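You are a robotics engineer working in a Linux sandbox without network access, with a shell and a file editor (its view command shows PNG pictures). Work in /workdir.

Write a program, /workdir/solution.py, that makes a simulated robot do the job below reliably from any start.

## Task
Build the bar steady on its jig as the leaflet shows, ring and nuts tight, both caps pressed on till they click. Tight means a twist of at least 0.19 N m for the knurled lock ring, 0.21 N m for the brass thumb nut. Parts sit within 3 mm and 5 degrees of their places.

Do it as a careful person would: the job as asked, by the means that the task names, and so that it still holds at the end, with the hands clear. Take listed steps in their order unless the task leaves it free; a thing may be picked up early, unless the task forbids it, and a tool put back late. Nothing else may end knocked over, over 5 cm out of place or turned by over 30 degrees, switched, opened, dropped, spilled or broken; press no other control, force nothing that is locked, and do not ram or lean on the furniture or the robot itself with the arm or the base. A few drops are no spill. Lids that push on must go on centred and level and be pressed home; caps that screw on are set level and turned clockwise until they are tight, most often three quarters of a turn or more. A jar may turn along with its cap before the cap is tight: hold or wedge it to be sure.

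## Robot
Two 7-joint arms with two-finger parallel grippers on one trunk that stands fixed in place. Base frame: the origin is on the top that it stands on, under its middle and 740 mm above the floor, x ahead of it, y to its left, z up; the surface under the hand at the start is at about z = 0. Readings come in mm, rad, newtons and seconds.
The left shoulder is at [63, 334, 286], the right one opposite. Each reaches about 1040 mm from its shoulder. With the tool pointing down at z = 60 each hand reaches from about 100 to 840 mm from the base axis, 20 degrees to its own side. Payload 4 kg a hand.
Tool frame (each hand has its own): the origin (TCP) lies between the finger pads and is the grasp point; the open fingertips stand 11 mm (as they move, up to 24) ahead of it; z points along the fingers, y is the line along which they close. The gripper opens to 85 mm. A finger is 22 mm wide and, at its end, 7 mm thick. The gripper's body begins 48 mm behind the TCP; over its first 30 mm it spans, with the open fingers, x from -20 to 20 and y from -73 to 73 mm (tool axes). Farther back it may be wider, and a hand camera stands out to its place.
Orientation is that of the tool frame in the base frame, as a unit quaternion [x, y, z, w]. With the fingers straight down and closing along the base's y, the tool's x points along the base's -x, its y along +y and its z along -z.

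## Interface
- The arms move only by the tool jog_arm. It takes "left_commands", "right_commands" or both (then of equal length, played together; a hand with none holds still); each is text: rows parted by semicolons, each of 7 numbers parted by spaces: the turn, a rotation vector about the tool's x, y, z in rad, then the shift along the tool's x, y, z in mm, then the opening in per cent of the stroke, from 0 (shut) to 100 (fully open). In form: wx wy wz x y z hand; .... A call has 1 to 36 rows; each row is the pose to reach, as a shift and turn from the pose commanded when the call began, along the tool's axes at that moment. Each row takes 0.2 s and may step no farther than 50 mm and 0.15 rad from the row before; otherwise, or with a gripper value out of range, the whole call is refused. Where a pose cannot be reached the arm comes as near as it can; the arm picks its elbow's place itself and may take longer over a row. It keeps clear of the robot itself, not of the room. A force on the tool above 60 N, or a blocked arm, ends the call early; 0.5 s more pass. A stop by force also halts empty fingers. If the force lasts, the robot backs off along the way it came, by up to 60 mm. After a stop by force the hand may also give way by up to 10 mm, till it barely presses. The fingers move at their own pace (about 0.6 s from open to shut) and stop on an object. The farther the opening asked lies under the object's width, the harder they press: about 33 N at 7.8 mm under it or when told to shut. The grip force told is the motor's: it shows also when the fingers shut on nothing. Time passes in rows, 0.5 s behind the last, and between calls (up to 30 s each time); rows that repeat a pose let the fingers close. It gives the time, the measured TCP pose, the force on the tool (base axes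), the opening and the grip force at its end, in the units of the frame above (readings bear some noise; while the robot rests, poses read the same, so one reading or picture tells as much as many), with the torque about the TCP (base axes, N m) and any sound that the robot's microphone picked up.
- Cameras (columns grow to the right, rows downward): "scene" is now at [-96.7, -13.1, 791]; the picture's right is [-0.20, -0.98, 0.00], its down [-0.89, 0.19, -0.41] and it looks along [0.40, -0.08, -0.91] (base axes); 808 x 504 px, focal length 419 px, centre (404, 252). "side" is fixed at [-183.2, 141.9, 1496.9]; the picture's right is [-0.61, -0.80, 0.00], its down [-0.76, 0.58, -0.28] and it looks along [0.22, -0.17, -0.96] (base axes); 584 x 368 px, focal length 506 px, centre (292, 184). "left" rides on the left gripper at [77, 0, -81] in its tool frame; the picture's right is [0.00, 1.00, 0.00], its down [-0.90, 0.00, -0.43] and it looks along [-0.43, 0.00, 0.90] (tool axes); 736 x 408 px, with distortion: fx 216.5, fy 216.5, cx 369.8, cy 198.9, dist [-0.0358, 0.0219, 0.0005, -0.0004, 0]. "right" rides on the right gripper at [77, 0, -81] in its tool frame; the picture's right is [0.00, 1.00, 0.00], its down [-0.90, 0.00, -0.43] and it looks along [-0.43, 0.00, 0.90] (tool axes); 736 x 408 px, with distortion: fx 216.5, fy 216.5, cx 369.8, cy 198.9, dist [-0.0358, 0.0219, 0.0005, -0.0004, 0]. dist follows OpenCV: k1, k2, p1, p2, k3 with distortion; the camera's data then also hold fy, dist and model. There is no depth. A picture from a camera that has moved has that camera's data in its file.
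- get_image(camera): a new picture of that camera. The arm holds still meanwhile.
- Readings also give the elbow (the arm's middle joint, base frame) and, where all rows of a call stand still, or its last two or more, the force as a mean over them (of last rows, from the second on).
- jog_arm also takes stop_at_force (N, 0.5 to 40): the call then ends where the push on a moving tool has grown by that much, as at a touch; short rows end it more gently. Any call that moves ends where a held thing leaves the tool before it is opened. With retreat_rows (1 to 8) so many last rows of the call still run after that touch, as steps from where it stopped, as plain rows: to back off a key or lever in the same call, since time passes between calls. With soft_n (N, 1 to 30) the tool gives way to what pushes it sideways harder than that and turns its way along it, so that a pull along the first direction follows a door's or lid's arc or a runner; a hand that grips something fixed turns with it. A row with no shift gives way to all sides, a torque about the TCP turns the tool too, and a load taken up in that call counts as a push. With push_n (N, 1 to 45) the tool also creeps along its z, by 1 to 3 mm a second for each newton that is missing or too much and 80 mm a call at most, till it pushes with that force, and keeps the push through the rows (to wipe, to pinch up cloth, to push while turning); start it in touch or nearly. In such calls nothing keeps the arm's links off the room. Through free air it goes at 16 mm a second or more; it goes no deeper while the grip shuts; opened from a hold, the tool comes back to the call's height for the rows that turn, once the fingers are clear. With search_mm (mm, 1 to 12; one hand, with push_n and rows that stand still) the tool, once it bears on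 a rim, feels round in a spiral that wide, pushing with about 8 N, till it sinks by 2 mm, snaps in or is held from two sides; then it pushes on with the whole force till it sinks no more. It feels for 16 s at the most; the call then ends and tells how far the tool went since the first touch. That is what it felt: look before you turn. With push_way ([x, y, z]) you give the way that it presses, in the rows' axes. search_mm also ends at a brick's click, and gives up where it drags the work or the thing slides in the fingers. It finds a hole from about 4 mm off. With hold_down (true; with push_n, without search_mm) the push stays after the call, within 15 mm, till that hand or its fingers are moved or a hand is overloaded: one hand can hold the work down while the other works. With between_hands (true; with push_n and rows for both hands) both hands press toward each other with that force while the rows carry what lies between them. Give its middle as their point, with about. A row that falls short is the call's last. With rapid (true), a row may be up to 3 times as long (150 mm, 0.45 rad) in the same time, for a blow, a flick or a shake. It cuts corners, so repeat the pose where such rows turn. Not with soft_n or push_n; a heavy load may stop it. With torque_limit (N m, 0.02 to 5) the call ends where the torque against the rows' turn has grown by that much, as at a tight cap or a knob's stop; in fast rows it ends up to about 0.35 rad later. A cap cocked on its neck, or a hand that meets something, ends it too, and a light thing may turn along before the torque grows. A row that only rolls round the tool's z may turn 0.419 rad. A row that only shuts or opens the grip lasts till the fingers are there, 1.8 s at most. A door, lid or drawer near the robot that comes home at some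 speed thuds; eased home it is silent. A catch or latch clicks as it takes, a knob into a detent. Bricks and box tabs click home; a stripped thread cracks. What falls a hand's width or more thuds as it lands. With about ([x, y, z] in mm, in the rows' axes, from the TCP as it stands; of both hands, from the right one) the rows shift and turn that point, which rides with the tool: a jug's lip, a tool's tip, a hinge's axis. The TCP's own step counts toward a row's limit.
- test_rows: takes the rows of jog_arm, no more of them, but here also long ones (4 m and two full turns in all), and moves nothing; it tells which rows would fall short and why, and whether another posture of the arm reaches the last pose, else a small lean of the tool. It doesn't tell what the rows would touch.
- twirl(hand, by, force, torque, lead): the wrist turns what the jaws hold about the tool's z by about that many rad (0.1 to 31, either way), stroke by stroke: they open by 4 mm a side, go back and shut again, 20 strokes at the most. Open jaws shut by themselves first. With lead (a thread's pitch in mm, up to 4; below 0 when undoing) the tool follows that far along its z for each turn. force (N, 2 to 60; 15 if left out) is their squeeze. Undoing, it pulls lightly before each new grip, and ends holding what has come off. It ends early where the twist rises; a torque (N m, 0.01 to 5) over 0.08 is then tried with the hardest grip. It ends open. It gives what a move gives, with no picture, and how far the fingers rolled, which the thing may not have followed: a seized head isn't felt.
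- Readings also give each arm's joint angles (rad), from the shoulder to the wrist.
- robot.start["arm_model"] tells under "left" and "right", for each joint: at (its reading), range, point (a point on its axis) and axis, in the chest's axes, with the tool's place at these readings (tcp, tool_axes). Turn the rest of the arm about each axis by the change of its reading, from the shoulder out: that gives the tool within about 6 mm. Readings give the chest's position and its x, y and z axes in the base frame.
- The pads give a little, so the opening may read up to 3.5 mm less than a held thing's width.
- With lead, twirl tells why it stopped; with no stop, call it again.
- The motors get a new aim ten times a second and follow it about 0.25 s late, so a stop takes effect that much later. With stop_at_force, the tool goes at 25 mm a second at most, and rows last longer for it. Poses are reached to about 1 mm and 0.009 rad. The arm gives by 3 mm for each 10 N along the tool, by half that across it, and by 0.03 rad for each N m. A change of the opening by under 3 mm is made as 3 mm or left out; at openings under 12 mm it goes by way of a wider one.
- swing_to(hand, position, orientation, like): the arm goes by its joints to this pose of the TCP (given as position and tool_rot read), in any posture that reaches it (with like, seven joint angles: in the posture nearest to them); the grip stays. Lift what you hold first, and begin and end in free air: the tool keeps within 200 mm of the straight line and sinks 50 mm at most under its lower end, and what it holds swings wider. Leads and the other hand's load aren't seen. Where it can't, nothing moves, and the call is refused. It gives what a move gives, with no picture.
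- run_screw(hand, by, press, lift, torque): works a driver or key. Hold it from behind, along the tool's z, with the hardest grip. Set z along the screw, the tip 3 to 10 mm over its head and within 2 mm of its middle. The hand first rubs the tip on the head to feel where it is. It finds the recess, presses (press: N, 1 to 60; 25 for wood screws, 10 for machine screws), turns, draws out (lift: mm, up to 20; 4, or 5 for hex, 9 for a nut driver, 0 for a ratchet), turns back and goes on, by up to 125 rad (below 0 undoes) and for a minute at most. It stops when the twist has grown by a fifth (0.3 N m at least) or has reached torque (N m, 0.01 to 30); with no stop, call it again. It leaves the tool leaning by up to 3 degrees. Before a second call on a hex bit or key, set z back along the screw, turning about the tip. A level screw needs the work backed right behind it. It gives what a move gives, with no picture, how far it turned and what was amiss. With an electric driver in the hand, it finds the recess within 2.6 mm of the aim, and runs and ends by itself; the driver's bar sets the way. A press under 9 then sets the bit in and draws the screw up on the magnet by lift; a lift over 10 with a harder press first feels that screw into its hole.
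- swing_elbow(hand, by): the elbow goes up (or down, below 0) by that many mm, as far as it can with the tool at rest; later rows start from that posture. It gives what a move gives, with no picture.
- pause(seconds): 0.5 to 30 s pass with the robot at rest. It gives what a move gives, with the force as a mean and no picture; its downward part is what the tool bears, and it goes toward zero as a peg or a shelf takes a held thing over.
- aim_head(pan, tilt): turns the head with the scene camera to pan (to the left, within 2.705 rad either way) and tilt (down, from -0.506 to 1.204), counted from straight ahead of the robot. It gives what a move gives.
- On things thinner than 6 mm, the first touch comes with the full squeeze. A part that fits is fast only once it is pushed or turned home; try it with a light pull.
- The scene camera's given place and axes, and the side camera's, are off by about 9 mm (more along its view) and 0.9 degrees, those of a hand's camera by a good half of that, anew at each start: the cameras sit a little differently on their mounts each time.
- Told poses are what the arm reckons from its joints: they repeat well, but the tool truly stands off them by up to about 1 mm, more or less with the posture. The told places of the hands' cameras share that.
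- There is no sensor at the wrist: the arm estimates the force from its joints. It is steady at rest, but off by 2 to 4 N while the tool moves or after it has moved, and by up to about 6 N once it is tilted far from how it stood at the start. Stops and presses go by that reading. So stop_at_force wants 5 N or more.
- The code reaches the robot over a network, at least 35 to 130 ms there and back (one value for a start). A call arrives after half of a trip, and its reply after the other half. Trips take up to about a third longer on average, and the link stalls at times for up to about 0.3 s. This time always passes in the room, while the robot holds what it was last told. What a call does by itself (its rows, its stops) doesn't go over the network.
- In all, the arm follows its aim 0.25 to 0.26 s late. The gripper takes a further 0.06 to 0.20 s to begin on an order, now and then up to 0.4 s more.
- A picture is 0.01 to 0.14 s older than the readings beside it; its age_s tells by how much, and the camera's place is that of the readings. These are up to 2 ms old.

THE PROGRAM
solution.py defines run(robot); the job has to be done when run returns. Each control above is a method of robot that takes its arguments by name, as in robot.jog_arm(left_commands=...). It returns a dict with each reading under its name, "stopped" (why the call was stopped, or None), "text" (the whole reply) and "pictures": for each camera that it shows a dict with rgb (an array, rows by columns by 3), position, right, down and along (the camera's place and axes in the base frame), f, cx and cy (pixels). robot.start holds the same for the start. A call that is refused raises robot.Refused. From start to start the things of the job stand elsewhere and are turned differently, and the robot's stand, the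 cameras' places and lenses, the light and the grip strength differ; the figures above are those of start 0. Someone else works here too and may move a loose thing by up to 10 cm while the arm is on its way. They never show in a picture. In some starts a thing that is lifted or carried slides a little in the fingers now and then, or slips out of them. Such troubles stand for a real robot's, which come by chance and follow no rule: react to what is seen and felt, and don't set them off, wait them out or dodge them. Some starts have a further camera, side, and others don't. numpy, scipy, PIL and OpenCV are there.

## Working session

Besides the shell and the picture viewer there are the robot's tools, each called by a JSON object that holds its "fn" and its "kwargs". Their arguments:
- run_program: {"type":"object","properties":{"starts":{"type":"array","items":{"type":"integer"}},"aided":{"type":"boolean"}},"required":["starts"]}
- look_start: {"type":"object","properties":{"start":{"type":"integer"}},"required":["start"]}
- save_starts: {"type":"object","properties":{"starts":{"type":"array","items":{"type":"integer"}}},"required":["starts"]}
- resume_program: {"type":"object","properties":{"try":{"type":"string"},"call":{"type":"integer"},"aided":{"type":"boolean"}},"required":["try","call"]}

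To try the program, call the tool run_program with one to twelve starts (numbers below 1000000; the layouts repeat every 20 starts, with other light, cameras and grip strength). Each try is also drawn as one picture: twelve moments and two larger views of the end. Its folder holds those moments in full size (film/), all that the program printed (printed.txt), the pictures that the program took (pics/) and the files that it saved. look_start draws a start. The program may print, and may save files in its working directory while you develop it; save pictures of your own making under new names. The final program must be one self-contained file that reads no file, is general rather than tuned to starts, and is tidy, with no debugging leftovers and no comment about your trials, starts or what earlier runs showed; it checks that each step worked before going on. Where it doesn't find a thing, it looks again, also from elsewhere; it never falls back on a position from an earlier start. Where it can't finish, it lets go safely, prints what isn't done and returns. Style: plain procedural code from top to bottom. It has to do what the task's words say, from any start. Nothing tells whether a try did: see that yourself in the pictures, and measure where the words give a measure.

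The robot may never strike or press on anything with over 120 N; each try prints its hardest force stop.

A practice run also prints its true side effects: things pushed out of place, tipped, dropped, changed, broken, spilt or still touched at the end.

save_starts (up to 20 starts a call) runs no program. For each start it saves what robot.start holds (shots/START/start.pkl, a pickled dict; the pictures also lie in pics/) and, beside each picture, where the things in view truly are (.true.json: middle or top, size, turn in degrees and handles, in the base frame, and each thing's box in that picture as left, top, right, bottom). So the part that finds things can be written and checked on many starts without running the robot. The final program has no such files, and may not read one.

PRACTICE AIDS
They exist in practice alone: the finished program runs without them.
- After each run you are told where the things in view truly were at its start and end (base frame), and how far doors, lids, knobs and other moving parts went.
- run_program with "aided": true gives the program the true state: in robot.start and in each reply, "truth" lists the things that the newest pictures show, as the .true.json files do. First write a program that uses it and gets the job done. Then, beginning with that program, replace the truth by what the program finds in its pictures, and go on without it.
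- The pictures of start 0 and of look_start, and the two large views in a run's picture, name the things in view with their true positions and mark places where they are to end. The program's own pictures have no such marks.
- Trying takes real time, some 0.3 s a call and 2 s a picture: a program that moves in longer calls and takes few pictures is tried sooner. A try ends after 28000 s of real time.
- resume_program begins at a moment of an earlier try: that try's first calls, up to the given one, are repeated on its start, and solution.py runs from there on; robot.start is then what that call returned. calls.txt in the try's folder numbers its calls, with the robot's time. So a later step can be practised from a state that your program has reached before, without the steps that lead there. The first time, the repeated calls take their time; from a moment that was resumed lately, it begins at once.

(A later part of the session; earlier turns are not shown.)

```bash
cd /workdir; cat src/p0_head.py src/p1_cam.py src/p2_arm.py
```

```text
"""Builds the bar steady on its jig. Lengths are in mm, headings in degrees, joint angles in rad."""
from contextlib import suppress
from itertools import product
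from types import SimpleNamespace

import cv2
import numpy as np
from scipy import ndimage
from scipy.optimize import least_squares
from scipy.spatial.transform import Rotation

HANDS = ("left", "right")
UP = np.array([0.0, 0.0, 1.0])
PATIENCE = 14
REST_HIGH = 15.0
BACK, LIFT, PLAY = 90.0, 55.0, 22.0
TILTS, TILT_RANGE, LINK_SHIFTS = (0, 15, 30, 45, -15, -30, -42), (-42, 52), (0, -20, 20, -38, 38)
STROKE, UPPER_ARM, FOREARM, WRIST = 85.3, 420.8, 314.4, 309.5
JOINT_MARGINS = np.array([[0.05, 0.05, 0.05, 0.3, 0.05, 0.05, 0.12], [0.05, 0.05, 0.05, 0.06, 0.05, 0.05, 0.12]])

# The jig in its own frame: the origin is under the post, x leads away from the red triangle.
PLATE_X, PLATE_Y, PLATE_TOP = (-116.5, 95.7), (-118.5, 118.5), 12.0
ARM_HEADINGS, HOUSING_TOP = (0, 120, 240), 62.0
STUD, PILLAR, NIPPLE = np.array([70.0, 0.0, 0.0]), np.array([70.0, 81.0, 0.0]), np.array([-50.0, 0.0, 0.0])
BENCH_X, BENCH_Y, BESIDE_HIGH = (-380.0, 420.0), (-620.0, 620.0), 300.0
LEAFLET_HALF, LEAFLET_HIGH, LEAFLET_DEEP, LEAFLET_LEAN = 210.0, 265.0, 193.0, np.radians(27.0)

job = SimpleNamespace()


class Trouble(Exception):
    """Something that did not work out, and how much of the patience with a step it uses up."""

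    def __init__(self, message, weight=1):
        super().__init__(message)
        self.weight = weight


# ---------------------------------------------------------------- frames

def about_z(degrees):
    """Rotation matrices about the vertical, for one angle or an array of them."""
    angle = np.radians(degrees)
    c, s, zero = np.cos(angle), np.sin(angle), np.zeros(np.shape(angle))
    return np.stack([c, -s, zero, s, c, zero, zero, zero, zero + 1], -1).reshape(np.shape(angle) + (3, 3))


def about(vector):
    return Rotation.from_rotvec(vector).as_matrix()


def pointing_down(heading, tilt=0.0):
    """Tool axes with the camera toward `heading` and the fingertips leaning toward it by `tilt`."""
    return about_z(heading) @ about(np.multiply.outer(np.radians(tilt), [0, -1, 0])) @ np.diag([1.0, -1.0, -1.0])


def heading_of(axes):
    return np.degrees(np.arctan2(axes[..., 0, 1], -axes[..., 1, 1]))


def wrapped(degrees, period=360.0):
    return (degrees + period / 2) % period - period / 2


def from_frame(pose, points):
    """Points given in the frame of a pose (x, y, z, heading), in the frame around it."""
    return np.asarray(points, float) @ about_z(pose[3]).T + pose[:3]


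def into_frame(pose, points):
    return (np.asarray(points, float) - pose[:3]) @ about_z(pose[3])


def on_pose(pose, inner):
    """The pose `inner`, given in the frame of `pose`, in the frame around it."""
    return np.array([*from_frame(pose, inner[:3]), pose[3] + inner[3]])


def grid(*ranges):
    return np.stack(np.meshgrid(*ranges, indexing="ij"), -1).reshape(-1, len(ranges)).astype(float)


def ring_points(radius, z, count=12, x=0.0, y=0.0):
    angle = np.linspace(0, 2 * np.pi, count, endpoint=False)
    return np.column_stack([x + radius * np.cos(angle), y + radius * np.sin(angle), np.full(count, float(z))])


def with_radius(places, radius):
    return np.concatenate([places, np.full(np.shape(places)[:-1] + (1,), float(radius))], -1)


def three_times(points):
    return np.vstack([np.atleast_2d(points) @ about_z(heading).T for heading in ARM_HEADINGS])


# ---------------------------------------------------------------- pictures

def view_of(picture, fix=None):
    """A picture with its camera; `fix` corrects the camera's turn, place and focal length."""
    axes = Rotation.from_matrix(np.column_stack([picture["right"], picture["down"], picture["along"]])).as_matrix()
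    view = SimpleNamespace(rgb=np.asarray(picture["rgb"], np.float32), told_axes=axes, told_f=picture["f"],
                           told_place=np.array(picture["position"], float), layers={},
                           centre=np.array([picture["cx"], picture["cy"]]) - 0.5, dist=picture.get("dist"))
    view.free = np.ones(view.rgb.shape[:2], bool)
    view.free[:2] = view.free[-2:] = view.free[:, :2] = view.free[:, -2:] = False
    return with_fix(view, np.zeros(7) if fix is None else fix)


def with_fix(view, fix):
    return SimpleNamespace(**{**vars(view), "axes": view.told_axes @ about(fix[:3]), "f": view.told_f * (1 + fix[6]),
                              "place": view.told_place + view.told_axes @ fix[3:6]})


def project(view, points):
    ray = (points - view.place) @ view.axes
    flat = ray[..., :2] / np.maximum(ray[..., 2:], 1e-3)
    if view.dist is not None:
        k1, k2, p1, p2, k3 = view.dist
        x, y = np.clip(flat[..., 0], -3, 3), np.clip(flat[..., 1], -3, 3)
        r2 = x * x + y * y
        gain = 1 + r2 * (k1 + r2 * (k2 + r2 * k3))
        flat = np.stack([x * gain + 2 * p1 * x * y + p2 * (r2 + 2 * x * x),
                         y * gain + p1 * (r2 + 2 * y * y) + 2 * p2 * x * y], -1)
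    return flat * view.f + view.centre


def pixels_of(view, points):
    """Row and column indices of points; those outside the picture land on its masked border."""
    pixel = np.clip(project(view, points) + 0.5, 0, np.array(view.free.shape[::-1]) - 1).astype(int)
    return pixel[..., 1], pixel[..., 0]


def outside_of(view, clouds):
    """The pixels that lie outside the outline of each cloud of points."""
    free = view.free.astype(np.uint8)
    for cloud in clouds:
        ahead = cloud[(cloud - view.place) @ view.axes[:, 2] > 5]
        if len(ahead) > 2:
            cv2.fillConvexPoly(free, cv2.convexHull(np.round(project(view, ahead)).astype(np.int32)), 0)
    return free.astype(bool)


def without(view, clouds):
    return SimpleNamespace(**{**vars(view), "free": outside_of(view, clouds)})


def as_clouds(balls):
    ways = grid([-1, 0, 1], [-1, 0, 1], [-1, 0, 1])
    return balls[:, None, :3] + balls[:, None, 3:] * ways / np.maximum(np.linalg.norm(ways, axis=1, keepdims=True), 1)


def ramp(value, low, high):
    return np.clip((value - low) / (high - low), 0, 1)


def add_plain_layers(view):
    """Layers that need no white balance: what is green, and dark dots on a light ground."""
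    red, green, blue = np.moveaxis(view.rgb + 4, 2, 0)
    light = (red + green + blue) / 3
    view.layers["green"] = ramp(1 - (red + blue) / 2 / green, 0.05, 0.13)
    view.layers["not green"] = 1 - view.layers["green"]
    dots = ramp(1 - light / cv2.morphologyEx(light, cv2.MORPH_CLOSE, np.ones((21, 21))), 0.1, 0.5)
    view.layers["dot"] = cv2.dilate(dots, np.ones((3, 3)))
    view.layers["blank"] = (1 - dots) * view.layers["not green"]


def add_colour_layers(view, bench):
    """Layers for the parts' colours, balanced on the colour that the bench has in this picture.

    Over the open bench, glare counts as paint or metal.
    """
    red, green, blue = np.moveaxis((view.rgb + 3) / (bench + 3) * np.float32([0.81, 1, 0.855]), 2, 0)
    layers, white = view.layers, ramp(green, 1.6, 1.9)
    glare = ramp(view.rgb[..., 1] / min(1.9 * bench[1], 228), 0.85, 1) * view.open
    neutral = ramp(np.maximum(red, blue) / green, 1.3, 1.15) * ramp(blue / red, 0.7, 0.85)
    greenish = ramp(np.maximum(red, blue) / green, 0.98, 0.91)
    layers["white"], layers["dark"] = white, ramp(green, 0.85, 0.6)
    layers["red"] = ramp(red / green, 1.2, 1.45) * ramp(red, 0.35, 0.55)
    layers["blue"] = ramp(blue / green, 1.1, 1.35)
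    layers["paint"] = np.maximum(layers["blue"], 0.9 * glare)
    layers["yellow"] = ramp(blue / green, 0.6, 0.48) * (1 - layers["red"])
    golden = ramp(blue / red, 0.9, 0.76) * (1 - layers["red"])
    layers["bronze"] = np.maximum(golden * ramp(green, 0.45, 0.7), glare)
    layers["brass"] = np.max([golden * ramp(green, 0.55, 0.8), white, glare], 0)
    layers["glint"] = 0.6 + 0.4 * cv2.dilate(layers["brass"], np.ones((5, 5)))
    layers["black"] = neutral * layers["dark"] * np.maximum(1 - greenish, layers["dot"])
    layers["steel"] = np.where(view.open, neutral * ramp(green, 0.4, 0.6) * (1 - greenish), 0.2)
    layers["bench"] = greenish * (1 - 0.5 * layers["black"]) * (1 - glare)
    for name in ("bench", "red", "blue", "dot"):
        layers["not " + name] = 1 - layers[name]
    layers["bench"][~view.open] = 0.75
    layers["brass"][~view.open] *= 0.8
    slope = np.hypot(*np.abs(np.gradient(cv2.GaussianBlur(np.log(view.rgb + 15), (0, 0), 0.7), axis=(0, 1))).max(3))
    layers["edge"] = cv2.dilate(ramp(slope, 0.02, 0.08), np.ones((3, 3)))
    layers["smooth"] = ramp(slope, 0.06, 0.02) * layers["not blue"] * layers["not green"] * ~view.built


def likeness(view, stencil, poses):
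    """For each pose, how well the picture shows each (layer, points) of the stencil: the geometric mean."""
    score, live = np.ones(len(poses)), np.arange(len(poses))
    for layer, points in stencil:
        pixel = pixels_of(view, points @ np.swapaxes(about_z(poses[live, 3]), 1, 2) + poses[live, None, :3])
        seen = view.free[pixel]
        score[live] *= (view.layers[layer][pixel] * seen).sum(1) / np.maximum(seen.sum(1), 0.6 * len(points))
        live = np.flatnonzero(score > 0.02)
    return np.where(score > 0.02, score, 0) ** (1 / len(stencil))


def best_pose(view, stencil, poses, step, turn_step):
    """The best of some coarse poses, polished on finer grids, and its likeness."""
    scores = likeness(view, stencil, poses)
    for _ in range(2):
        step, turn_step = step / 2.5, turn_step / 2.5
        around = grid(np.arange(-2, 3) * step, np.arange(-2, 3) * step, [0], np.unique(np.arange(-2, 3) * turn_step))
        poses = (poses[np.argsort(-scores)[:4], None] + around).reshape(-1, 4)
        scores = likeness(view, stencil, poses)
    return poses[scores.argmax()], scores.max()


# ---------------------------------------------------------------- fitting outlines to edges
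# An outline has one row for each edge point: x, y, the outward normal, and the height at which
# the edge shows when it faces away from the camera and toward it (nan: it does not show).

def arc(radius, z_far, z_near, x=0.0, y=0.0, first=0.0, last=360.0):
    count = int(np.clip(radius * np.radians(last - first) / 2.5, 12 * (last - first) / 360, 48))
    angle = np.radians(first + (np.arange(count) + 0.5) * (last - first) / count)
    c, s = np.cos(angle), np.sin(angle)
    return np.column_stack([x + radius * c, y + radius * s, c, s, np.full(count, z_far), np.full(count, z_near)])


def side(start, end, z_far, z_near, count):
    """A straight edge, with the outside on its right."""
    start, way = np.array(start, float), np.subtract(end, start)
    normal = np.array([way[1], -way[0]]) / np.linalg.norm(way)
    along = (np.arange(count)[:, None] + 0.5) / count
    return np.column_stack([start + along * way, np.tile([*normal, z_far, z_near], (count, 1))])


def turned(outline, heading):
    flat = about_z(heading)[:2, :2].T
    return np.column_stack([outline[:, :2] @ flat, outline[:, 2:4] @ flat, outline[:, 4:]])


def find_edges(view, outline, turn, shift, reach):
    """For the visible points of an outline: the point, the edge's normal and place in the picture, its strength."""
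    eye = (view.place - shift) @ turn
    facing = ((eye[:2] - outline[:, :2]) * outline[:, 2:4]).sum(1) > 0
    points = np.column_stack([outline[:, :2], np.where(facing, outline[:, 5], outline[:, 4])])
    tangents = np.column_stack([-outline[:, 3], outline[:, 2], np.zeros(len(outline))])
    shown = np.isfinite(points[:, 2])
    shown[shown] = view.free[pixels_of(view, points[shown] @ turn.T + shift)]
    points, tangents = points[shown], tangents[shown]
    if not len(points):
        return points, points[:, :2], points[:, :2], points[:, 0]
    pixel = project(view, points @ turn.T + shift)
    along = project(view, (points + 0.1 * tangents) @ turn.T + shift) - pixel
    normals = along[:, ::-1] * [-1, 1] / np.linalg.norm(along, axis=1, keepdims=True)
    steps = np.arange(-reach - 1.5, reach + 1.6, 0.25)
    spots = (pixel[:, None] + steps[:, None] * normals[:, None]).astype(np.float32)
    profile = cv2.remap(view.rgb, spots[..., 0], spots[..., 1], cv2.INTER_CUBIC, borderMode=cv2.BORDER_REPLICATE)
    slope = 4 * np.linalg.norm(ndimage.gaussian_filter1d(profile, 2.0, axis=1, order=1), axis=2)[:, 5:-5]
    steps = steps[6:-6]
    before, here, after = slope[:, :-2], slope[:, 1:-1], slope[:, 2:]
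    peaks = np.sqrt(here) * ((here >= before) & (here > after)) * (1 - 0.5 * (steps / reach) ** 2)
    pick = np.arange(len(points)), peaks.argmax(1)
    offset = steps[pick[1]] + 0.125 * (before - after)[pick] / np.minimum((before - 2 * here + after)[pick], -1e-6)
    return points, normals, pixel + offset[:, None] * normals, here[pick] * (peaks[pick] > 0)


def fit_outline(outline, placings, guess, spread, reaches):
    """Adjusts values so that the outline lies on the edges. `placings(values)` lists (view, turn, shift).

    Returns the values and the share of the visible outline that an edge bears out.
    """
    guess, spread = np.array(guess, float), np.array(spread, float)
    values, share = guess.copy(), 0.0
    for reach in reaches:
        edges = [find_edges(view, outline, turn, shift, reach) for view, turn, shift in placings(values)]
        sure = ramp(np.concatenate([edge[3] for edge in edges]), 4, 14)
        if len(sure) < 8:
            return values, 0.0

        def misfit(trial):
            return np.concatenate([((project(view, points @ turn.T + shift) - found) * normals).sum(1)
                                   for (view, turn, shift), (points, normals, found, _) in zip(placings(trial), edges)])

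        miss = misfit(values)
        slopes = np.column_stack([(misfit(values + step) - miss) * 1e3 for step in np.diag(spread) * 1e-3])
        change = np.zeros(len(values))
        for _ in range(6):
            weight = sure / (1 + ((miss + slopes @ change) / (0.1 + 0.2 * reach)) ** 2)
            change = -np.linalg.solve(slopes.T @ (weight[:, None] * slopes) + np.eye(len(values)),
                                      slopes.T @ (weight * miss) + (values - guess) / spread)
        values = values + change * spread
        share = np.mean((np.abs(miss + slopes @ change) < 0.8) * (sure > 0))
    return values, share


def fit_pose(view, outline, pose, spread=(10, 10, 1e-3, 5), reaches=(5, 3, 2, 1.5)):
    return fit_outline(outline, lambda trial: [(view, about_z(trial[3]), trial[:3])], pose, spread, reaches)


def sharpest(view, outline, turn, shifts):
    """Of some places for an outline, the one where it lies on the strongest edges."""
    points, normals, _, _ = find_edges(view, outline, turn, shifts.mean(0), 1)
    if not len(points):
        return shifts.mean(0)
    pixels = project(view, points @ turn.T + shifts[:, None])
    ahead, behind = (cv2.remap(view.rgb, *np.float32(np.moveaxis(pixels + way, 2, 0)), cv2.INTER_LINEAR)
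                     for way in (0.8 * normals, -0.8 * normals))
    return shifts[np.sqrt(np.linalg.norm(ahead - behind, axis=2)).sum(1).argmax()]
< truncated lines 312-353 >
...wn=None):
    """The fix of a camera that makes its views of the jig agree, the jig's pose unless known, and the fit's share."""
    def placings(values):
        return [(with_fix(view, values[:7]), about_z(values[10]), values[7:10]) for view in views]

    def misfit(values):
        misses = [project(fixed, SCREWS @ turn.T + shift) - project(view, from_frame(pose, SCREWS))
                  for (fixed, turn, shift), view, pose in zip(placings(values), views, poses)]
        return np.concatenate([np.ravel(misses), (values - guess) / spread])

    guess = np.array([*np.zeros(7), *(np.mean(poses, 0) * [1, 1, 0, 1] if known is None else known)])
    spread = np.array([0.012, 0.012, 0.012, 6, 6, 6, 0.004, *([20, 20, 0.2, 3] if known is None else [0.1] * 4)])
    values = least_squares(misfit, guess, x_scale=spread).x
    values, share = fit_outline(jig_outline(), placings, values, spread, (3, 2, 1.5, 1.5))
    return values[:7], values[7:], share


def find_leaflet(view, jig):
    """The pose of the middle of the leaflet's foot in the jig's frame, and how well it fits."""
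    def on_face(y, z):
        return np.column_stack([grid(y, z)[:, 1] * np.tan(LEAFLET_LEAN), grid(y, z)])

    paper = [on_face(np.linspace(-200, 200, 11), [8]), on_face([-203, 203], [8, 25, 45, 70])]
    bench = [grid([-8], np.linspace(-200, 200, 11), [0]), on_face([-217, 217], [4, 15, 30, 45])]
    stencil = [("not green", points) for points in paper] + [("green", points) for points in bench]
    poses = grid(np.arange(100, 340, 8), np.arange(-300, 301, 10), [0], np.arange(-30, 31, 3))
    poses = np.column_stack([from_frame(jig, poses[:, :3]), poses[:, 3] + jig[3]])
    pose, score = best_pose(view, stencil, poses, 8, 3)
    return np.array([*into_frame(jig, pose[:3])[:2], 0.0, pose[3] - jig[3]]), score


# ---------------------------------------------------------------- what takes up room
# Bodies are sets of balls, one row each: x, y, z, radius.

def chain(start, end, radius, count):
    return with_radius(np.moveaxis(np.linspace(np.asarray(start, float), np.asarray(end, float), count), 0, -2), radius)


def balls_at(pose, balls):
    return np.column_stack([from_frame(pose, balls[:, :3]), balls[:, 3]])


MAST = np.vstack([[0, 0, 0, 54], chain((0, 0, 40), (0, 0, 90), 30, 3), chain((60, 0, 97), (-82, 0, 97), 28, 9),
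                  chain((0, 0, 100), (-150, 0, 700), 28, 24), chain((-130, -60, 790), (-130, 60, 790), 95, 3)])


def fingertip(width):
    """How far the fingertips stand ahead of the tool's origin at an opening."""
    return np.sqrt(57.15 ** 2 - (width / 2 - 5.5) ** 2) - 32.75


def hand_balls(width):
    tip, half = fingertip(width), width / 2
    finger = np.array([(5, half + 3, tip - 6, 7), (-5, half + 3, tip - 6, 7), (0, half + 5, tip - 26, 13),
                       (0, 0.6 * half + 22, tip - 52, 17), (0, 0.46 * half + 34, -62, 20), (60, 25, -160, 28)])
    body = [(0, 0, -70, 28), (0, 0, -105, 45), (83, 0, -93, 24), (52, 0, -95, 22), (-50, 0, -98, 24),
            (0, 0, -160, 48), (0, 0, -215, 46), (0, 0, -262, 46)]
    return np.vstack([finger, finger * [1, -1, 1, 1], body])


def forward(hand, joints):
    """For rows of joint angles: a point on each joint's axis, these axes, and the tool's place and axes."""
    arm = job.arms[hand]
    turn, shift, points, axes = np.eye(3), np.zeros((len(joints), 3)), [], []
    for k in range(7):
        points.append(turn @ arm.points[k] + shift)
        axes.append(turn @ arm.axes[k] + 0 * shift)
        turn = about(axes[k] * (joints[:, k:k + 1] - arm.at[k])) @ turn
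        shift = points[k] - turn @ arm.points[k]
    return np.stack(points, 1), np.stack(axes, 1), turn @ arm.tcp + shift, turn @ arm.tool_axes


def inverse(hand, places, tool_axes):
    """Elbow-up joint angles for rows of tool poses, and which of them are within reach."""
    arm = job.arms[hand]
    wrist = places - WRIST * tool_axes[:, :, 2] - [*arm.points[0, :2], arm.points[1, 2]]
    span = np.clip(np.linalg.norm(wrist, axis=1), 150, UPPER_ARM + FOREARM - 2)
    bearing = np.degrees(np.arctan2(wrist[:, 1], wrist[:, 0]))
    joints = np.zeros((len(places), 7))
    joints[:, 0] = arm.axes[0, 2] * np.radians(bearing)
    joints[:, 1] = (np.arctan2(np.hypot(wrist[:, 0], wrist[:, 1]), wrist[:, 2])
                    - np.arccos((UPPER_ARM ** 2 + span ** 2 - FOREARM ** 2) / (2 * UPPER_ARM * span)))
    joints[:, 3] = np.arccos((span ** 2 - UPPER_ARM ** 2 - FOREARM ** 2) / (2 * UPPER_ARM * FOREARM))
    joints[:, 5] = np.maximum(np.pi - joints[:, 1] - joints[:, 3], 0.6)
    joints[:, 6] = arm.axes[0, 2] * np.radians(wrapped(heading_of(tool_axes) - bearing))
    for _ in range(12):
        points, axes, place, turn = forward(hand, joints)
        miss = np.hstack([(places - place) / 300, Rotation.from_matrix(tool_axes @ np.swapaxes(turn, 1, 2)).as_rotvec()])
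        slopes = np.concatenate([np.cross(axes, place[:, None] - points) / 300, axes], 2)
        slopes[:, 2] = 0
        step = np.linalg.solve(slopes @ np.swapaxes(slopes, 1, 2) + 1e-3 * np.eye(7), slopes @ miss[:, :, None])[..., 0]
        joints = wrapped(joints + np.clip(step, -0.5, 0.5), 2 * np.pi)
    within = (joints > arm.range[:, 0] + JOINT_MARGINS[0]) & (joints < arm.range[:, 1] - JOINT_MARGINS[1])
    return joints, within.all(1) & (np.abs(miss).max(1) < 0.005)


def arm_balls(hand, joints, tool_balls):
    """For rows of joint angles: the balls of the base and the upper arm, of the forearm, and of the hand."""
    points, _, place, axes = forward(hand, joints)
    shoulder, elbow, wrist = points[:, 1], points[:, 3], points[:, 5]
    column = job.arms[hand].points[0] * [1, 1, 0] + 0 * shoulder
    upper = [chain(column, column + 240 * UP, 50, 7), chain(shoulder, elbow, 58, 9)]
    on_tool = tool_balls[:, :3] @ np.swapaxes(axes, 1, 2) + place[:, None]
    return (np.concatenate(upper, 1), chain(elbow, wrist, 56, 7),
            np.concatenate([on_tool, np.tile(tool_balls[:, 3:], (len(joints), 1, 1))], 2))


def arm_now(hand):
    return np.concatenate(arm_balls(hand, joints_now(hand)[None], hand_balls(width_now(hand))), 1)[0]


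def room_gap(balls):
    """How far balls are from the jig's plate, the leaflet, the wall and what stands beside the bench."""
    x, y, z = np.moveaxis(into_frame(job.jig, balls[..., :3]), -1, 0)
    over = [np.maximum(PLATE_X[0] - x, x - PLATE_X[1]), np.abs(y) - PLATE_Y[1], z - PLATE_TOP]
    plate = np.linalg.norm(np.maximum(over, 0), axis=0)
    beside = np.maximum(BENCH_Y[1] - np.abs(y), z - BESIDE_HIGH)
    wall = BENCH_X[1] - x
    x, y, z = np.moveaxis(into_frame(job.leaflet, np.stack([x, y, z], -1)), -1, 0)
    over = [z * np.sin(LEAFLET_LEAN) - x * np.cos(LEAFLET_LEAN), x - LEAFLET_DEEP, np.abs(y) - LEAFLET_HALF, z - LEAFLET_HIGH]
    leaflet = np.linalg.norm(np.maximum(over, 0), axis=0) - 8
    return np.min([plate, beside, wall - 10, leaflet], 0) - balls[..., 3]


def gap_between(balls, others):
    """For each row of balls, the least gap to a set of other balls, or to the same row of them."""
    apart = (balls[..., :3] ** 2).sum(-1)[..., None] + (others[..., :3] ** 2).sum(-1)[..., None, :]
    apart -= 2 * balls[..., :3] @ np.swapaxes(others[..., :3], -1, -2)
    return (np.sqrt(np.maximum(apart, 0)) - balls[..., 3:] - others[..., None, :, 3]).min((-1, -2))


def clearance(hand, joints, tool_balls, things):
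    """For rows of joint angles, how far the arm and the balls on its tool stay from all else, the other arm being parked."""
    upper, fore, tool = arm_balls(hand, joints, tool_balls)
    moving = np.concatenate([upper[:, 11:], fore, tool], 1)
    robot = np.vstack([MAST, job.idle[other(hand)]])
    bulky = tool[:, tool_balls[:, 2] < -40]
    return np.min([gap_between(moving, robot) - 6, gap_between(tool, upper[:, :12]), gap_between(tool, things),
                   room_gap(moving).min(1), (bulky[..., 2] - bulky[..., 3]).min(1)], 0)


# ---------------------------------------------------------------- moving

def other(hand):
    return HANDS[hand == "left"]


def joints_now(hand):
    return np.array(job.now[hand + "_joint angles"], float)


def place_now(hand):
    return np.array(job.now[hand + "_position"], float)


def axes_now(hand):
    return Rotation.from_quat(job.now[hand + "_tool_rot"]).as_matrix()


def width_now(hand):
    return float(np.clip(job.now[hand + "_width"], 0, STROKE))


def noted(reply):
    """Keeps a reply's readings and sounds."""
    job.now = reply
    job.sounds += str(reply.get("heard", ""))
    return reply


def rows_to(hand, place, axes, step, rest):
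    """Rows that lead straight from the tool's present pose to another."""
    shift = axes_now(hand).T @ (place - place_now(hand))
    turn = Rotation.from_matrix(axes_now(hand).T @ axes).as_rotvec()
    count = int(np.clip(np.ceil(max(np.linalg.norm(shift) / step, np.linalg.norm(turn) / 0.14)), 1, 36 - rest))
    shares = np.minimum(np.arange(1, count + rest + 1) / count, 1)
    return [[*(share * turn), *(share * shift)] for share in shares]


def as_commands(hand, rows):
    opening = 100 * job.opening[hand] / STROKE
    return {hand + "_commands": ";".join(" ".join(f"{value:.4f}" for value in (*row, opening)) for row in rows)}


def jog(hand, rows, **extras):
    return noted(job.robot.jog_arm(**as_commands(hand, rows), **extras))


def move(hand, place, axes, step=35, rest=0, **extras):
    return jog(hand, rows_to(hand, place, axes, step, rest), **extras)


def can_move(hand, place, axes):
    reply = job.robot.test_rows(**as_commands(hand, rows_to(hand, place, axes, 35, 0)))
    return "fall short" not in reply["text"]


def set_opening(hand, opening):
    job.opening[hand] = min(opening, STROKE)
    return jog(hand, [[0] * 6])


def round_base(hand, bearings, radius, height):
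    return job.arms[hand].points[0] * [1, 1, 0] + radius * about_z(bearings)[:, :, 0] + height * UP


def by_ways(hand, ends):
    """Postures to pass through: first low ones near the direct way, then some above and behind both ends, and last
    any that are near the ends or round the arm's base."""
    between = np.linspace(*ends, 300)
    _, _, places, axes = forward(hand, between)
    aside = job.chance.normal(0, [70, 70, 0], (300, 3)) + job.chance.uniform(0, 110, (300, 1)) * UP
    low, low_ok = inverse(hand, places + aside, axes)
    low[:, 6] = between[:, 6]
    order = np.argsort(np.linalg.norm(aside * [0.4, 0.4, 1], axis=1))
    places, axes = places[[0, -1]], axes[[0, -1]]
    offsets = [lift * UP - back * axes[:, :, 2] for lift, back in ((60, 0), (130, 0), (60, 80), (220, 0))]
    above, ok = inverse(hand, np.vstack([places + offset for offset in offsets]), np.tile(axes, (len(offsets), 1, 1)))
    bearings, radii, heights = job.chance.uniform([-170, 170, 200], [170, 480, 480], (300, 3)).T
    around = inverse(hand, round_base(hand, bearings, radii[:, None], heights[:, None]), pointing_down(bearings))[0]
    around[:, 6] = job.chance.normal(ends[:, 6].mean(), np.linspace(0.3, 3, 300))
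    near = np.tile(ends, (150, 1)) + job.chance.normal(0, [0.4, 0.25, 0, 0.35, 0.4, 0.4, 0.5], (300, 7))
    limits = job.arms[hand].range.T + JOINT_MARGINS * [[1], [-1]]
    low = low[order[low_ok[order]]][::2 if job.held else 20]
    return np.vstack([low, above[ok], np.clip(np.stack([around, near], 1).reshape(-1, 7), *limits)])


def route(start, goal, postures, is_clear):
    """Postures that lead from start to goal: a tree grows from each toward the same postures until they meet."""
    trees = [[start]], [[goal]]
    for posture in [goal, *postures]:
        arrived = []
        for tree in trees:
            path = min(tree, key=lambda path: np.linalg.norm((path[-1] - posture) * [2, 2, 1, 2, 1, 1, 0.5]))
            for share in (1, 0.5, 0.2):
                step = path[-1] + share * (posture - path[-1])
                if is_clear(path[-1], step):
                    tree.append(path + [step])
                    arrived += tree[-1:] * (share == 1)
                    break
        if len(arrived) == 2:
            way, short = arrived[0] + arrived[1][-2::-1], []
            while len(way) > 1:
                way = way[next(k for k in range(len(way) - 1, 0, -1) if k == 1 or is_clear(way[0], way[k])):]
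                short.append(way[0])
            return short
    raise Trouble("there is no free way for the arm")


def loaded_balls(hand):
    """The balls of a hand and of what it holds, in the tool's frame."""
    load = [job.held.balls] if job.held and job.held.hand == hand else []
    return np.vstack([hand_balls(width_now(hand)), *load])


def with_room(hand, nearest, farthest, axes):
    """The first place on a line at which a hand and its load have room all round, or else the roomiest."""
    places = np.linspace(nearest, farthest, 6)
    joints, _ = inverse(hand, places, np.tile(axes, (6, 1, 1)))
    return places[np.minimum(clearance(hand, joints, loaded_balls(hand), things_balls()), 20).argmax()]


def swing(hand, place, axes):
    """Takes the tool to a pose through free air, by way of other postures where something is in between."""
    tool_balls, things = loaded_balls(hand), things_balls()
    goal, refused = inverse(hand, place[None], axes[None])[0][0], []

    def is_clear(start, end):
        joints = np.linspace(start, end, int(np.abs(end - start).max() / 0.04) + 2)
        places = forward(hand, joints)[2]
        away = np.linalg.norm(places[:, None] - [place_now(hand), place], axis=2).min(1)
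        return (not any(np.abs(np.array([start, end]) - leg).max() < 0.1 for leg in refused)
                and np.linalg.norm(places - np.linspace(places[0], places[-1], len(places)), axis=1).max() < 170
                and places[:, 2].min() > max(min(places[0, 2], places[-1, 2]) - 25, lowest)
                and (clearance(hand, joints, tool_balls, things) > np.clip(margin + 0.1 * away, margin, max(margin, 2))).all())

    while len(refused) < 4:
        ends = np.array([joints_now(hand), goal])
        margin = min(25, clearance(hand, ends, tool_balls, things).min() - 3)
        lowest = min(150, place_now(hand)[2], place[2]) - 15
        postures = by_ways(hand, ends)
        way = route(*ends, postures[clearance(hand, postures, tool_balls, things) > margin + 5], is_clear)
        _, _, places, turns = forward(hand, np.array(way))
        places[-1], turns[-1] = place, axes
        try:
            for joints, to_place, to_axes in zip(way, places, turns):
                reply = noted(job.robot.swing_to(hand=hand, position=to_place.tolist(), like=joints.tolist(),
                                                 orientation=Rotation.from_matrix(to_axes).as_quat().tolist()))
                if reply["stopped"]:
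                    raise Trouble(f"the {hand} arm was stopped on its way: {reply['stopped']}")
            return
        except job.robot.Refused:
            refused.append([joints_now(hand), joints])
    raise Trouble(f"the {hand} arm does not take the way")
```

```bash
cd /workdir; sed -n 212,262p src/p1_cam.py; cat src/p3_parts.py | sed -n 1,215p
```

```text
        return shifts.mean(0)
    pixels = project(view, points @ turn.T + shifts[:, None])
    ahead, behind = (cv2.remap(view.rgb, *np.float32(np.moveaxis(pixels + way, 2, 0)), cv2.INTER_LINEAR)
                     for way in (0.8 * normals, -0.8 * normals))
    return shifts[np.sqrt(np.linalg.norm(ahead - behind, axis=2)).sum(1).argmax()]


# ---------------------------------------------------------------- the jig and the leaflet

SCREWS = grid([-105.8, 84.8], [-107.8, 107.8], [PLATE_TOP])
PINS = three_times([[48.0, 18.4, PLATE_TOP], [48.0, -18.4, PLATE_TOP]])
THICK_PINS = grid([25.0], [-43.3, 43.3], [PLATE_TOP])
JIG_BALLS = np.vstack([with_radius(PINS + 1.5 * UP, 4), with_radius(THICK_PINS + 2 * UP, 5), [0, 0, 24, 11],
                       with_radius(three_times(PILLAR + 14 * UP), 10), with_radius(three_times(PILLAR + 28 * UP), 4)])
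JIG_MARKS = {"red": np.array([[-73, 0, PLATE_TOP, 8]]), "bronze": with_radius(NIPPLE + [25 * UP, 33 * UP], 8),
             "black": np.vstack([JIG_BALLS, with_radius(SCREWS, 6)]) + [0, 0, 0, 2]}


def jig_outline():
    corners = [(PLATE_X[i], PLATE_Y[j]) for i, j in ((0, 0), (1, 0), (1, 1), (0, 1))]
    edges = [side(corners[k - 1], corners[k], PLATE_TOP, np.nan, 30) for k in range(4)]
    for places, radius, high in ((SCREWS, 5.7, 2.6), (PINS, 3.7, 5.8), (THICK_PINS, 4.7, 7.2),
                                 (three_times(PILLAR), 8.7, 9.6)):
        edges += [arc(radius, PLATE_TOP + high, PLATE_TOP, x, y) for x, y, _ in places]
    return np.vstack(edges)


def find_jig(view, near=None):
    """The jig's pose in a picture, looked for all over or near a pose, and how well it fits."""
    inside = np.vstack([grid([-105, 85], [-70, -25, 25, 55], [PLATE_TOP]), grid([-70, -30, 20, 50], [-107, 107], [PLATE_TOP])])
    outside = np.vstack([grid([-130, 109], [-90, -30, 30, 90], [5]), grid([-95, -40, 20, 75], [-132, 132], [5])])
    dots = np.vstack([SCREWS, PINS, THICK_PINS, three_times(PILLAR) + PLATE_TOP * UP]) + 3 * UP
    if near is None:
        poses = grid(np.arange(-100, 750, 12), np.arange(-700, 700, 12), [0], [0])
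        poses = poses[likeness(view, [("not green", ring_points(80, PLATE_TOP))], poses) > 0.8]
        poses = (poses[:, None] + grid([0], [0], [0], np.arange(-84, 90, 6))).reshape(-1, 4)
    else:
        poses = near + grid(np.arange(-36, 37, 12), np.arange(-36, 37, 12), [0], [-4, 0, 4])
    if not len(poses):
        return None, 0.0
    poses = poses[np.argsort(-likeness(view, [("blank", inside), ("green", outside)], poses))[:60]]
    poses = (poses[:, None] + grid([-4, 0, 4], [-4, 0, 4], [0], [-2, 0, 2])).reshape(-1, 4)
    pose, score = best_pose(view, [("blank", inside), ("green", outside), ("dot", dots)], poses, 4, 2)
    return fit_pose(view, jig_outline(), pose, (10, 10, 8, 3))[0], score


def fit_camera(views, poses, known=None):
    """The fix of a camera that makes its views of the jig agree, the jig's pose unless known, and the fit's share."""
    def placings(values):
        return [(with_fix(view, values[:7]), about_z(values[10]), values[7:10]) for view in views]

# ---------------------------------------------------------------- the parts
# A part's frame has its origin under its middle. The housing's x leads away from the grease lug.

def drum(radius, high):
    """Balls that fill a round part."""
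    size = min(radius, high / 2, 12) + 1
    count = int(7 * (radius + 1 - size) / size) + 1
    places = np.vstack([ring_points(radius + 1 - size, z, count) for z in np.unique([size - 1, high + 1 - size])])
    return with_radius(places, size)


def slab(radius, foot, top, start=0.0, end=0.0, heading=0.0):
    """The lower and the upper rim of a drum, or of a bar whose round ends lie at x = start and x = end."""
    rim = ring_points(radius, 0, 20) @ about_z(9).T
    rim[:, 0] += np.where(rim[:, 0] > 0, end, start)
    return (rim + [[foot * UP], [top * UP]]) @ about_z(heading).T


def halo(radius, high):
    """Points just round the picture of a round part whose x leads toward the camera."""
    points = ring_points(radius, 0, 16)
    return points + high * UP * (points[:, :1] < 0)


def rims(foot, high, *radii):
    """The edges of a round part: the circles on its top, and the foot of its outer wall."""
    return [arc(radius, high, high) for radius in radii] + [arc(radii[0], np.nan, foot)]


def kind_of_part(width, high, hold, colour, finish, body, stencil, outline, share,
                 holes=(), balls=None, period=0, boss=0, either_way=False):
    """`hold` is the fingertips' height on the part and `share` how much of its outline shows as edges. `period` is
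    the turn after which it looks the same (0: any), `boss` the height of its narrower lower end."""
    return SimpleNamespace(
        width=width, high=high, hold=hold, colour=colour, finish=finish, body=np.array(body),
        holes=np.reshape(holes, (-1, 2, 20, 3)), stencil=stencil, outline=np.vstack(outline), share=share,
        balls=drum(width / 2, high) if balls is None else balls, period=period, boss=boss, either_way=either_way,
        size=np.linalg.norm(np.array(body) - high / 2 * UP, axis=-1).max())


# How much a pixel counts with and without the part's colour, on its wall, its face and the wall of its hole.
PLAIN = [(1, -0.7), (1, -1), (1, -0.3)]
SHINY = [(0.6, -0.2), (1, -0.8), (0.3, 0)]
SHINY_ANYHOW = [(1, -0.5), (1, -0.5), (0.3, 0)]
SEALED = [(0, 0), (1, -1), (0, 0)]

HOLES = grid([-40.6, -13.5, 13.5, 40.6], [0], [8])
ARM_EDGES = np.vstack([side((34, -13.3), (68, -13.3), 9.5, 9.5, 8), side((68, 13.3), (34, 13.3), 9.5, 9.5, 8),
                       arc(13.3, 9.5, 9.5, 70, 0, -90, 90)])
KINDS = {
    "sleeve": kind_of_part(
        width=25, high=70, hold=45, colour="bronze", finish=SHINY,
        body=[slab(16, 0, 4), slab(12.5, 4, 70)], holes=[slab(10, 0, 70)], balls=chain((0, 0, 10), (0, 0, 60), 15, 5),
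        stencil=[("bronze", grid([11], [-5, 5], [5, 20, 35, 50])), ("dark", ring_points(5, 70, 6)),
                 ("glint", ring_points(11.2, 70)), ("not bench", ring_points(14, 3)),
                 ("bench", np.delete(halo(21, 0), range(5, 12), 0)),
                 ("bench", np.vstack([halo(17.5, 70)[5:12], grid([0], [-17.5, 17.5], [35, 52, 70])]))],
        outline=[arc(12.3, 69.4, 69.4), arc(9.9, 69.4, 69.4), arc(15.9, np.nan, 1.5)], share=0.75),
    "housing": kind_of_part(
        width=58.5, high=50, hold=28, colour="paint", finish=PLAIN, period=360,
        body=[*[slab(13, 0, 10, 0, 70, turn) for turn in ARM_HEADINGS], slab(7.5, 0, 10, -50), slab(29.3, 0, 50)],
        balls=np.vstack([drum(29.3, 50), [-48, 0, 5, 13], with_radius([NIPPLE, *three_times(STUD)] + 20 * UP, 5),
                         *[chain(arm / 2, arm, 14, 4) for arm in three_times(STUD + 2 * UP)]]),
        stencil=[("paint", ring_points(26.5, 50)), ("blue", ring_points(26.5, 30)),
                 ("not bench", three_times(grid([45, 60, 75], [-7, 7], [10]))),
                 ("bench", three_times(grid([58, 72], [-24, 24], [5]))),
                 ("not bench", np.array([[-42, 0, 10], [-50, 0, 16]])),
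                 ("bench", three_times(grid([-45, -55], [0], [10]))[2:]), ("glint", grid([-50], [0], [14, 20]))],
        outline=[arc(29.1, 49.4, 49.4), arc(23.6, 49.4, 49.4), *[turned(ARM_EDGES, turn) for turn in ARM_HEADINGS]],
        share=0.75),
    "bearing": kind_of_part(
        width=47, high=12, hold=5, colour="red", finish=SEALED, either_way=True,
        body=[slab(20.8, 0, 12)], holes=[slab(15.2, 0, 12)],
        stencil=[("red", ring_points(18, 12)), ("not red", ring_points(7, 12, 6)), ("bench", halo(29, 12))],
        outline=rims(0, 11.2, 23.3, 20.7, 15.2, 12.5), share=0.85),
    "spacer": kind_of_part(
        width=47, high=12, hold=5, colour="black", finish=PLAIN, either_way=True,
        body=[slab(23.2, 0, 12)], holes=[slab(18.2, 0, 12)],
        stencil=[("black", ring_points(20.8, 12)), ("bench", grid([0, 6], [-6, 6], [12])), ("bench", halo(28.5, 12))],
        outline=[arc(22.8, 11.8, 0), arc(18.2, 0, 11.8), arc(22.8, np.nan, 11.8), arc(18.2, 11.8, np.nan)], share=0.78),
    "lock ring": kind_of_part(
        width=56, high=18, hold=4, colour="steel", finish=SHINY, boss=6,
        body=[slab(23, 0, 6), slab(28, 6, 18)], holes=[slab(13, 0, 18)],
        stencil=[("steel", ring_points(24, 18)), ("steel", ring_points(17, 18)), ("bench", halo(33, 18))],
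        outline=rims(6, 18, 27.9, 13.4), share=0.85),
    "link": kind_of_part(
        width=25, high=8, hold=0.5, colour="paint", finish=PLAIN, period=180, either_way=True,
        body=[slab(12.5, 0, 8, -40.8, 40.8)], holes=[slab(4.35, 0, 8, x, x) for x in HOLES[:, 0]],
        balls=grid(np.linspace(-47, 47, 11), [-6.5, 6.5], [1.5], [6.5]),
        stencil=[("paint", grid([-27, 0, 27], [0], [8])), ("paint", grid([-45, -20, 20, 45], [-8.5, 8.5], [8])),
                 ("dot", HOLES), ("not blue", grid([-40, -20, 0, 20, 40], [-20, 20], [4])),
                 ("not blue", grid([-62, 62], [-5, 5], [4]))],
        outline=[side((-40, -12.8), (40, -12.8), 7.6, 7.6, 14), side((40, 12.8), (-40, 12.8), 7.6, 7.6, 14),
                 arc(12.6, 7.6, 7.6, 40.8, 0, -90, 90), arc(12.6, 7.6, 7.6, -40.8, 0, 90, 270),
                 *[arc(4.3, 7.6, 7.6, x) for x in HOLES[:, 0]]], share=0.9),
    "nut": kind_of_part(
        width=28, high=16, hold=3, colour="bronze", finish=SHINY, boss=5,
        body=[slab(8.5, 0, 5), slab(14, 5, 16)], holes=[slab(4.2, 0, 16)],
        stencil=[("brass", ring_points(9.5, 16)), ("dot", ring_points(1, 16, 4)), ("bench", halo(19, 16))],
        outline=rims(5, 15.9, 13.8, 4.1), share=0.8),
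    "red cap": kind_of_part(
        width=14, high=15, hold=5, colour="red", finish=PLAIN, body=[slab(7, 0, 15)], holes=[slab(3.7, 0, 10)],
        stencil=[("red", ring_points(3.5, 15, 6)), ("red", ring_points(3.5, 7, 6)), ("bench", halo(12, 15))],
        outline=rims(0, 14, 6.8), share=0.8),
    "yellow cap": kind_of_part(
        width=27, high=20, hold=10, colour="bronze", finish=PLAIN, boss=8, body=[slab(9.8, 0, 8), slab(13.4, 8, 20)],
        stencil=[("yellow", ring_points(9.5, 20)), ("not dot", ring_points(1, 20, 4)), ("bench", halo(18.5, 20))],
        outline=rims(8, 18.9, 13.3), share=0.78),
}


def thing_at(kind, pose, lean=0.0, doubt=0.0):
    """A part in the room. Its top has tipped toward its heading by `lean`; a stray one does not stand on the bench."""
    return SimpleNamespace(kind=kind, pose=np.array(pose, float), lean=lean, doubt=doubt, width=KINDS[kind].width,
                           on_edge=False, stray=False, examined=False)


def axes_of(thing):
    return about_z(thing.pose[3]) @ about([0, np.radians(thing.lean), 0]) @ about([thing.on_edge * np.pi / 2, 0, 0])


def points_of(thing, points):
    return points @ axes_of(thing).T + thing.pose[:3]


def balls_of(thing):
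    balls = KINDS[thing.kind].balls
    return np.column_stack([points_of(thing, balls[:, :3]), balls[:, 3]])


def waist_of(thing):
    """The middle of the part's widest piece."""
    return points_of(thing, (KINDS[thing.kind].boss + KINDS[thing.kind].high) / 2 * UP)


def foot_of(thing):
    return points_of(thing, KINDS[thing.kind].body)[..., 2].min()


def apart(place, second):
    """The level distance between two places or poses."""
    return np.linalg.norm(place[..., :2] - second[..., :2], axis=-1)


def clouds_of(thing):
    """Clouds of points that outline a part."""
    part = KINDS[thing.kind]
    if thing.kind == "link":
        return [points_of(thing, grid([-55, 55], [-14, 14], [0, 9]))]
    clouds = [np.vstack([ring_points(part.width / 2 + 3, z) for z in (0, part.high + 1)])]
    if thing.kind == "housing":
        clouds += [grid([20, 85], [-15, 15], [0, 14]) @ about_z(heading).T for heading in ARM_HEADINGS]
    return [points_of(thing, cloud) for cloud in clouds]


def all_clouds(things):
    return [cloud for thing in things for cloud in clouds_of(thing)]


def things_balls(*but):
    """The balls of all that is known to stand on the bench and on the jig."""
    things = [balls_of(thing) for thing in job.loose + job.built if not any(thing is spared for spared in but)]
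    return np.vstack([job.rest, balls_at(job.jig, JIG_BALLS), *things])


def overlap(thing, second):
    return gap_between(balls_of(thing), balls_of(second)) < 0


def forget(thing):
    job.loose = [old for old in job.loose if old is not thing]


# ---------------------------------------------------------------- fitting parts to pictures

PATCH = 110


def evidence_in(view, kind):
    """For each pixel, how far it speaks for and against a part being there. Glare and what may hide it say little."""
    colour = view.layers[KINDS[kind].colour]
    against = (1 - colour) * (1 - 0.7 * view.layers["white"]) * (1 - 0.6 * (view.built | ~view.clear))
    known = view.free & {"black": view.clear, "steel": view.open}.get(KINDS[kind].colour, True)
    return np.dstack([colour, against]).astype(np.float32) * known[..., None]


def patch_of(view, kind, middle, radius):
    """The evidence for a part in a square of the picture round a place, and the edges between its rows and columns."""
    centre = project(view, middle)
    scale = PATCH / 2 / np.abs(project(view, as_clouds(np.array([[*middle, radius]]))[0]) - centre).max()
    warp = np.column_stack([scale * np.eye(2), PATCH / 2 - scale * centre])
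    evidence, shades, free = (cv2.warpAffine(np.float32(layer), warp, (PATCH, PATCH))
                              for layer in (evidence_in(view, kind), np.log(view.rgb + 15), view.free))
    shades = cv2.GaussianBlur(shades, (0, 0), 1.0)
    slopes = [np.abs(np.diff(shades, axis=axis, append=0)).max(2) * max(scale, 1) for axis in (0, 1)]
    edges = np.ravel([np.where(free > 0.9, ramp(slope, 0.03, 0.14), 0.3) for slope in slopes]).astype(np.float32)
    return SimpleNamespace(view=view, scale=scale, offset=warp[:, 2], evidence=evidence.reshape(-1, 2), edges=edges)


def silhouettes(patch, kind, origins, axes):
    """Drawings of a part in some attitudes: 1 on its wall, 2 on its face, 3 on the wall of a hole."""
    part = KINDS[kind]
    points = np.einsum("nij,prkj->nprki", axes, np.concatenate([part.body, part.holes])) + origins[:, None, None, None]
    pixels = np.clip(16 * (project(patch.view, points) * patch.scale + patch.offset), -2e4, 2e4).astype(np.int32)
    from_above = ((patch.view.place - origins) * axes[:, :, 2]).sum(1) > part.high / 2
    blind = part.holes[:, 1, 0, 2] < part.high
    drawings = np.zeros((len(origins), PATCH, PATCH), np.uint8)
    for drawing, slabs, near in zip(drawings, pixels, from_above.astype(int)):
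        for piece in slabs[:len(part.body)][::2 * near - 1]:
            cv2.fillConvexPoly(drawing, cv2.convexHull(piece.reshape(-1, 2)), 1, shift=4)
            cv2.fillConvexPoly(drawing, piece[near], 2, shift=4)
        for hole, is_blind in zip(slabs[len(part.body):], blind):
            if not (is_blind and near):
                cv2.fillConvexPoly(drawing, hole[near], 3, shift=4)
            area, through = cv2.intersectConvexConvex(*np.float32(hole))
```

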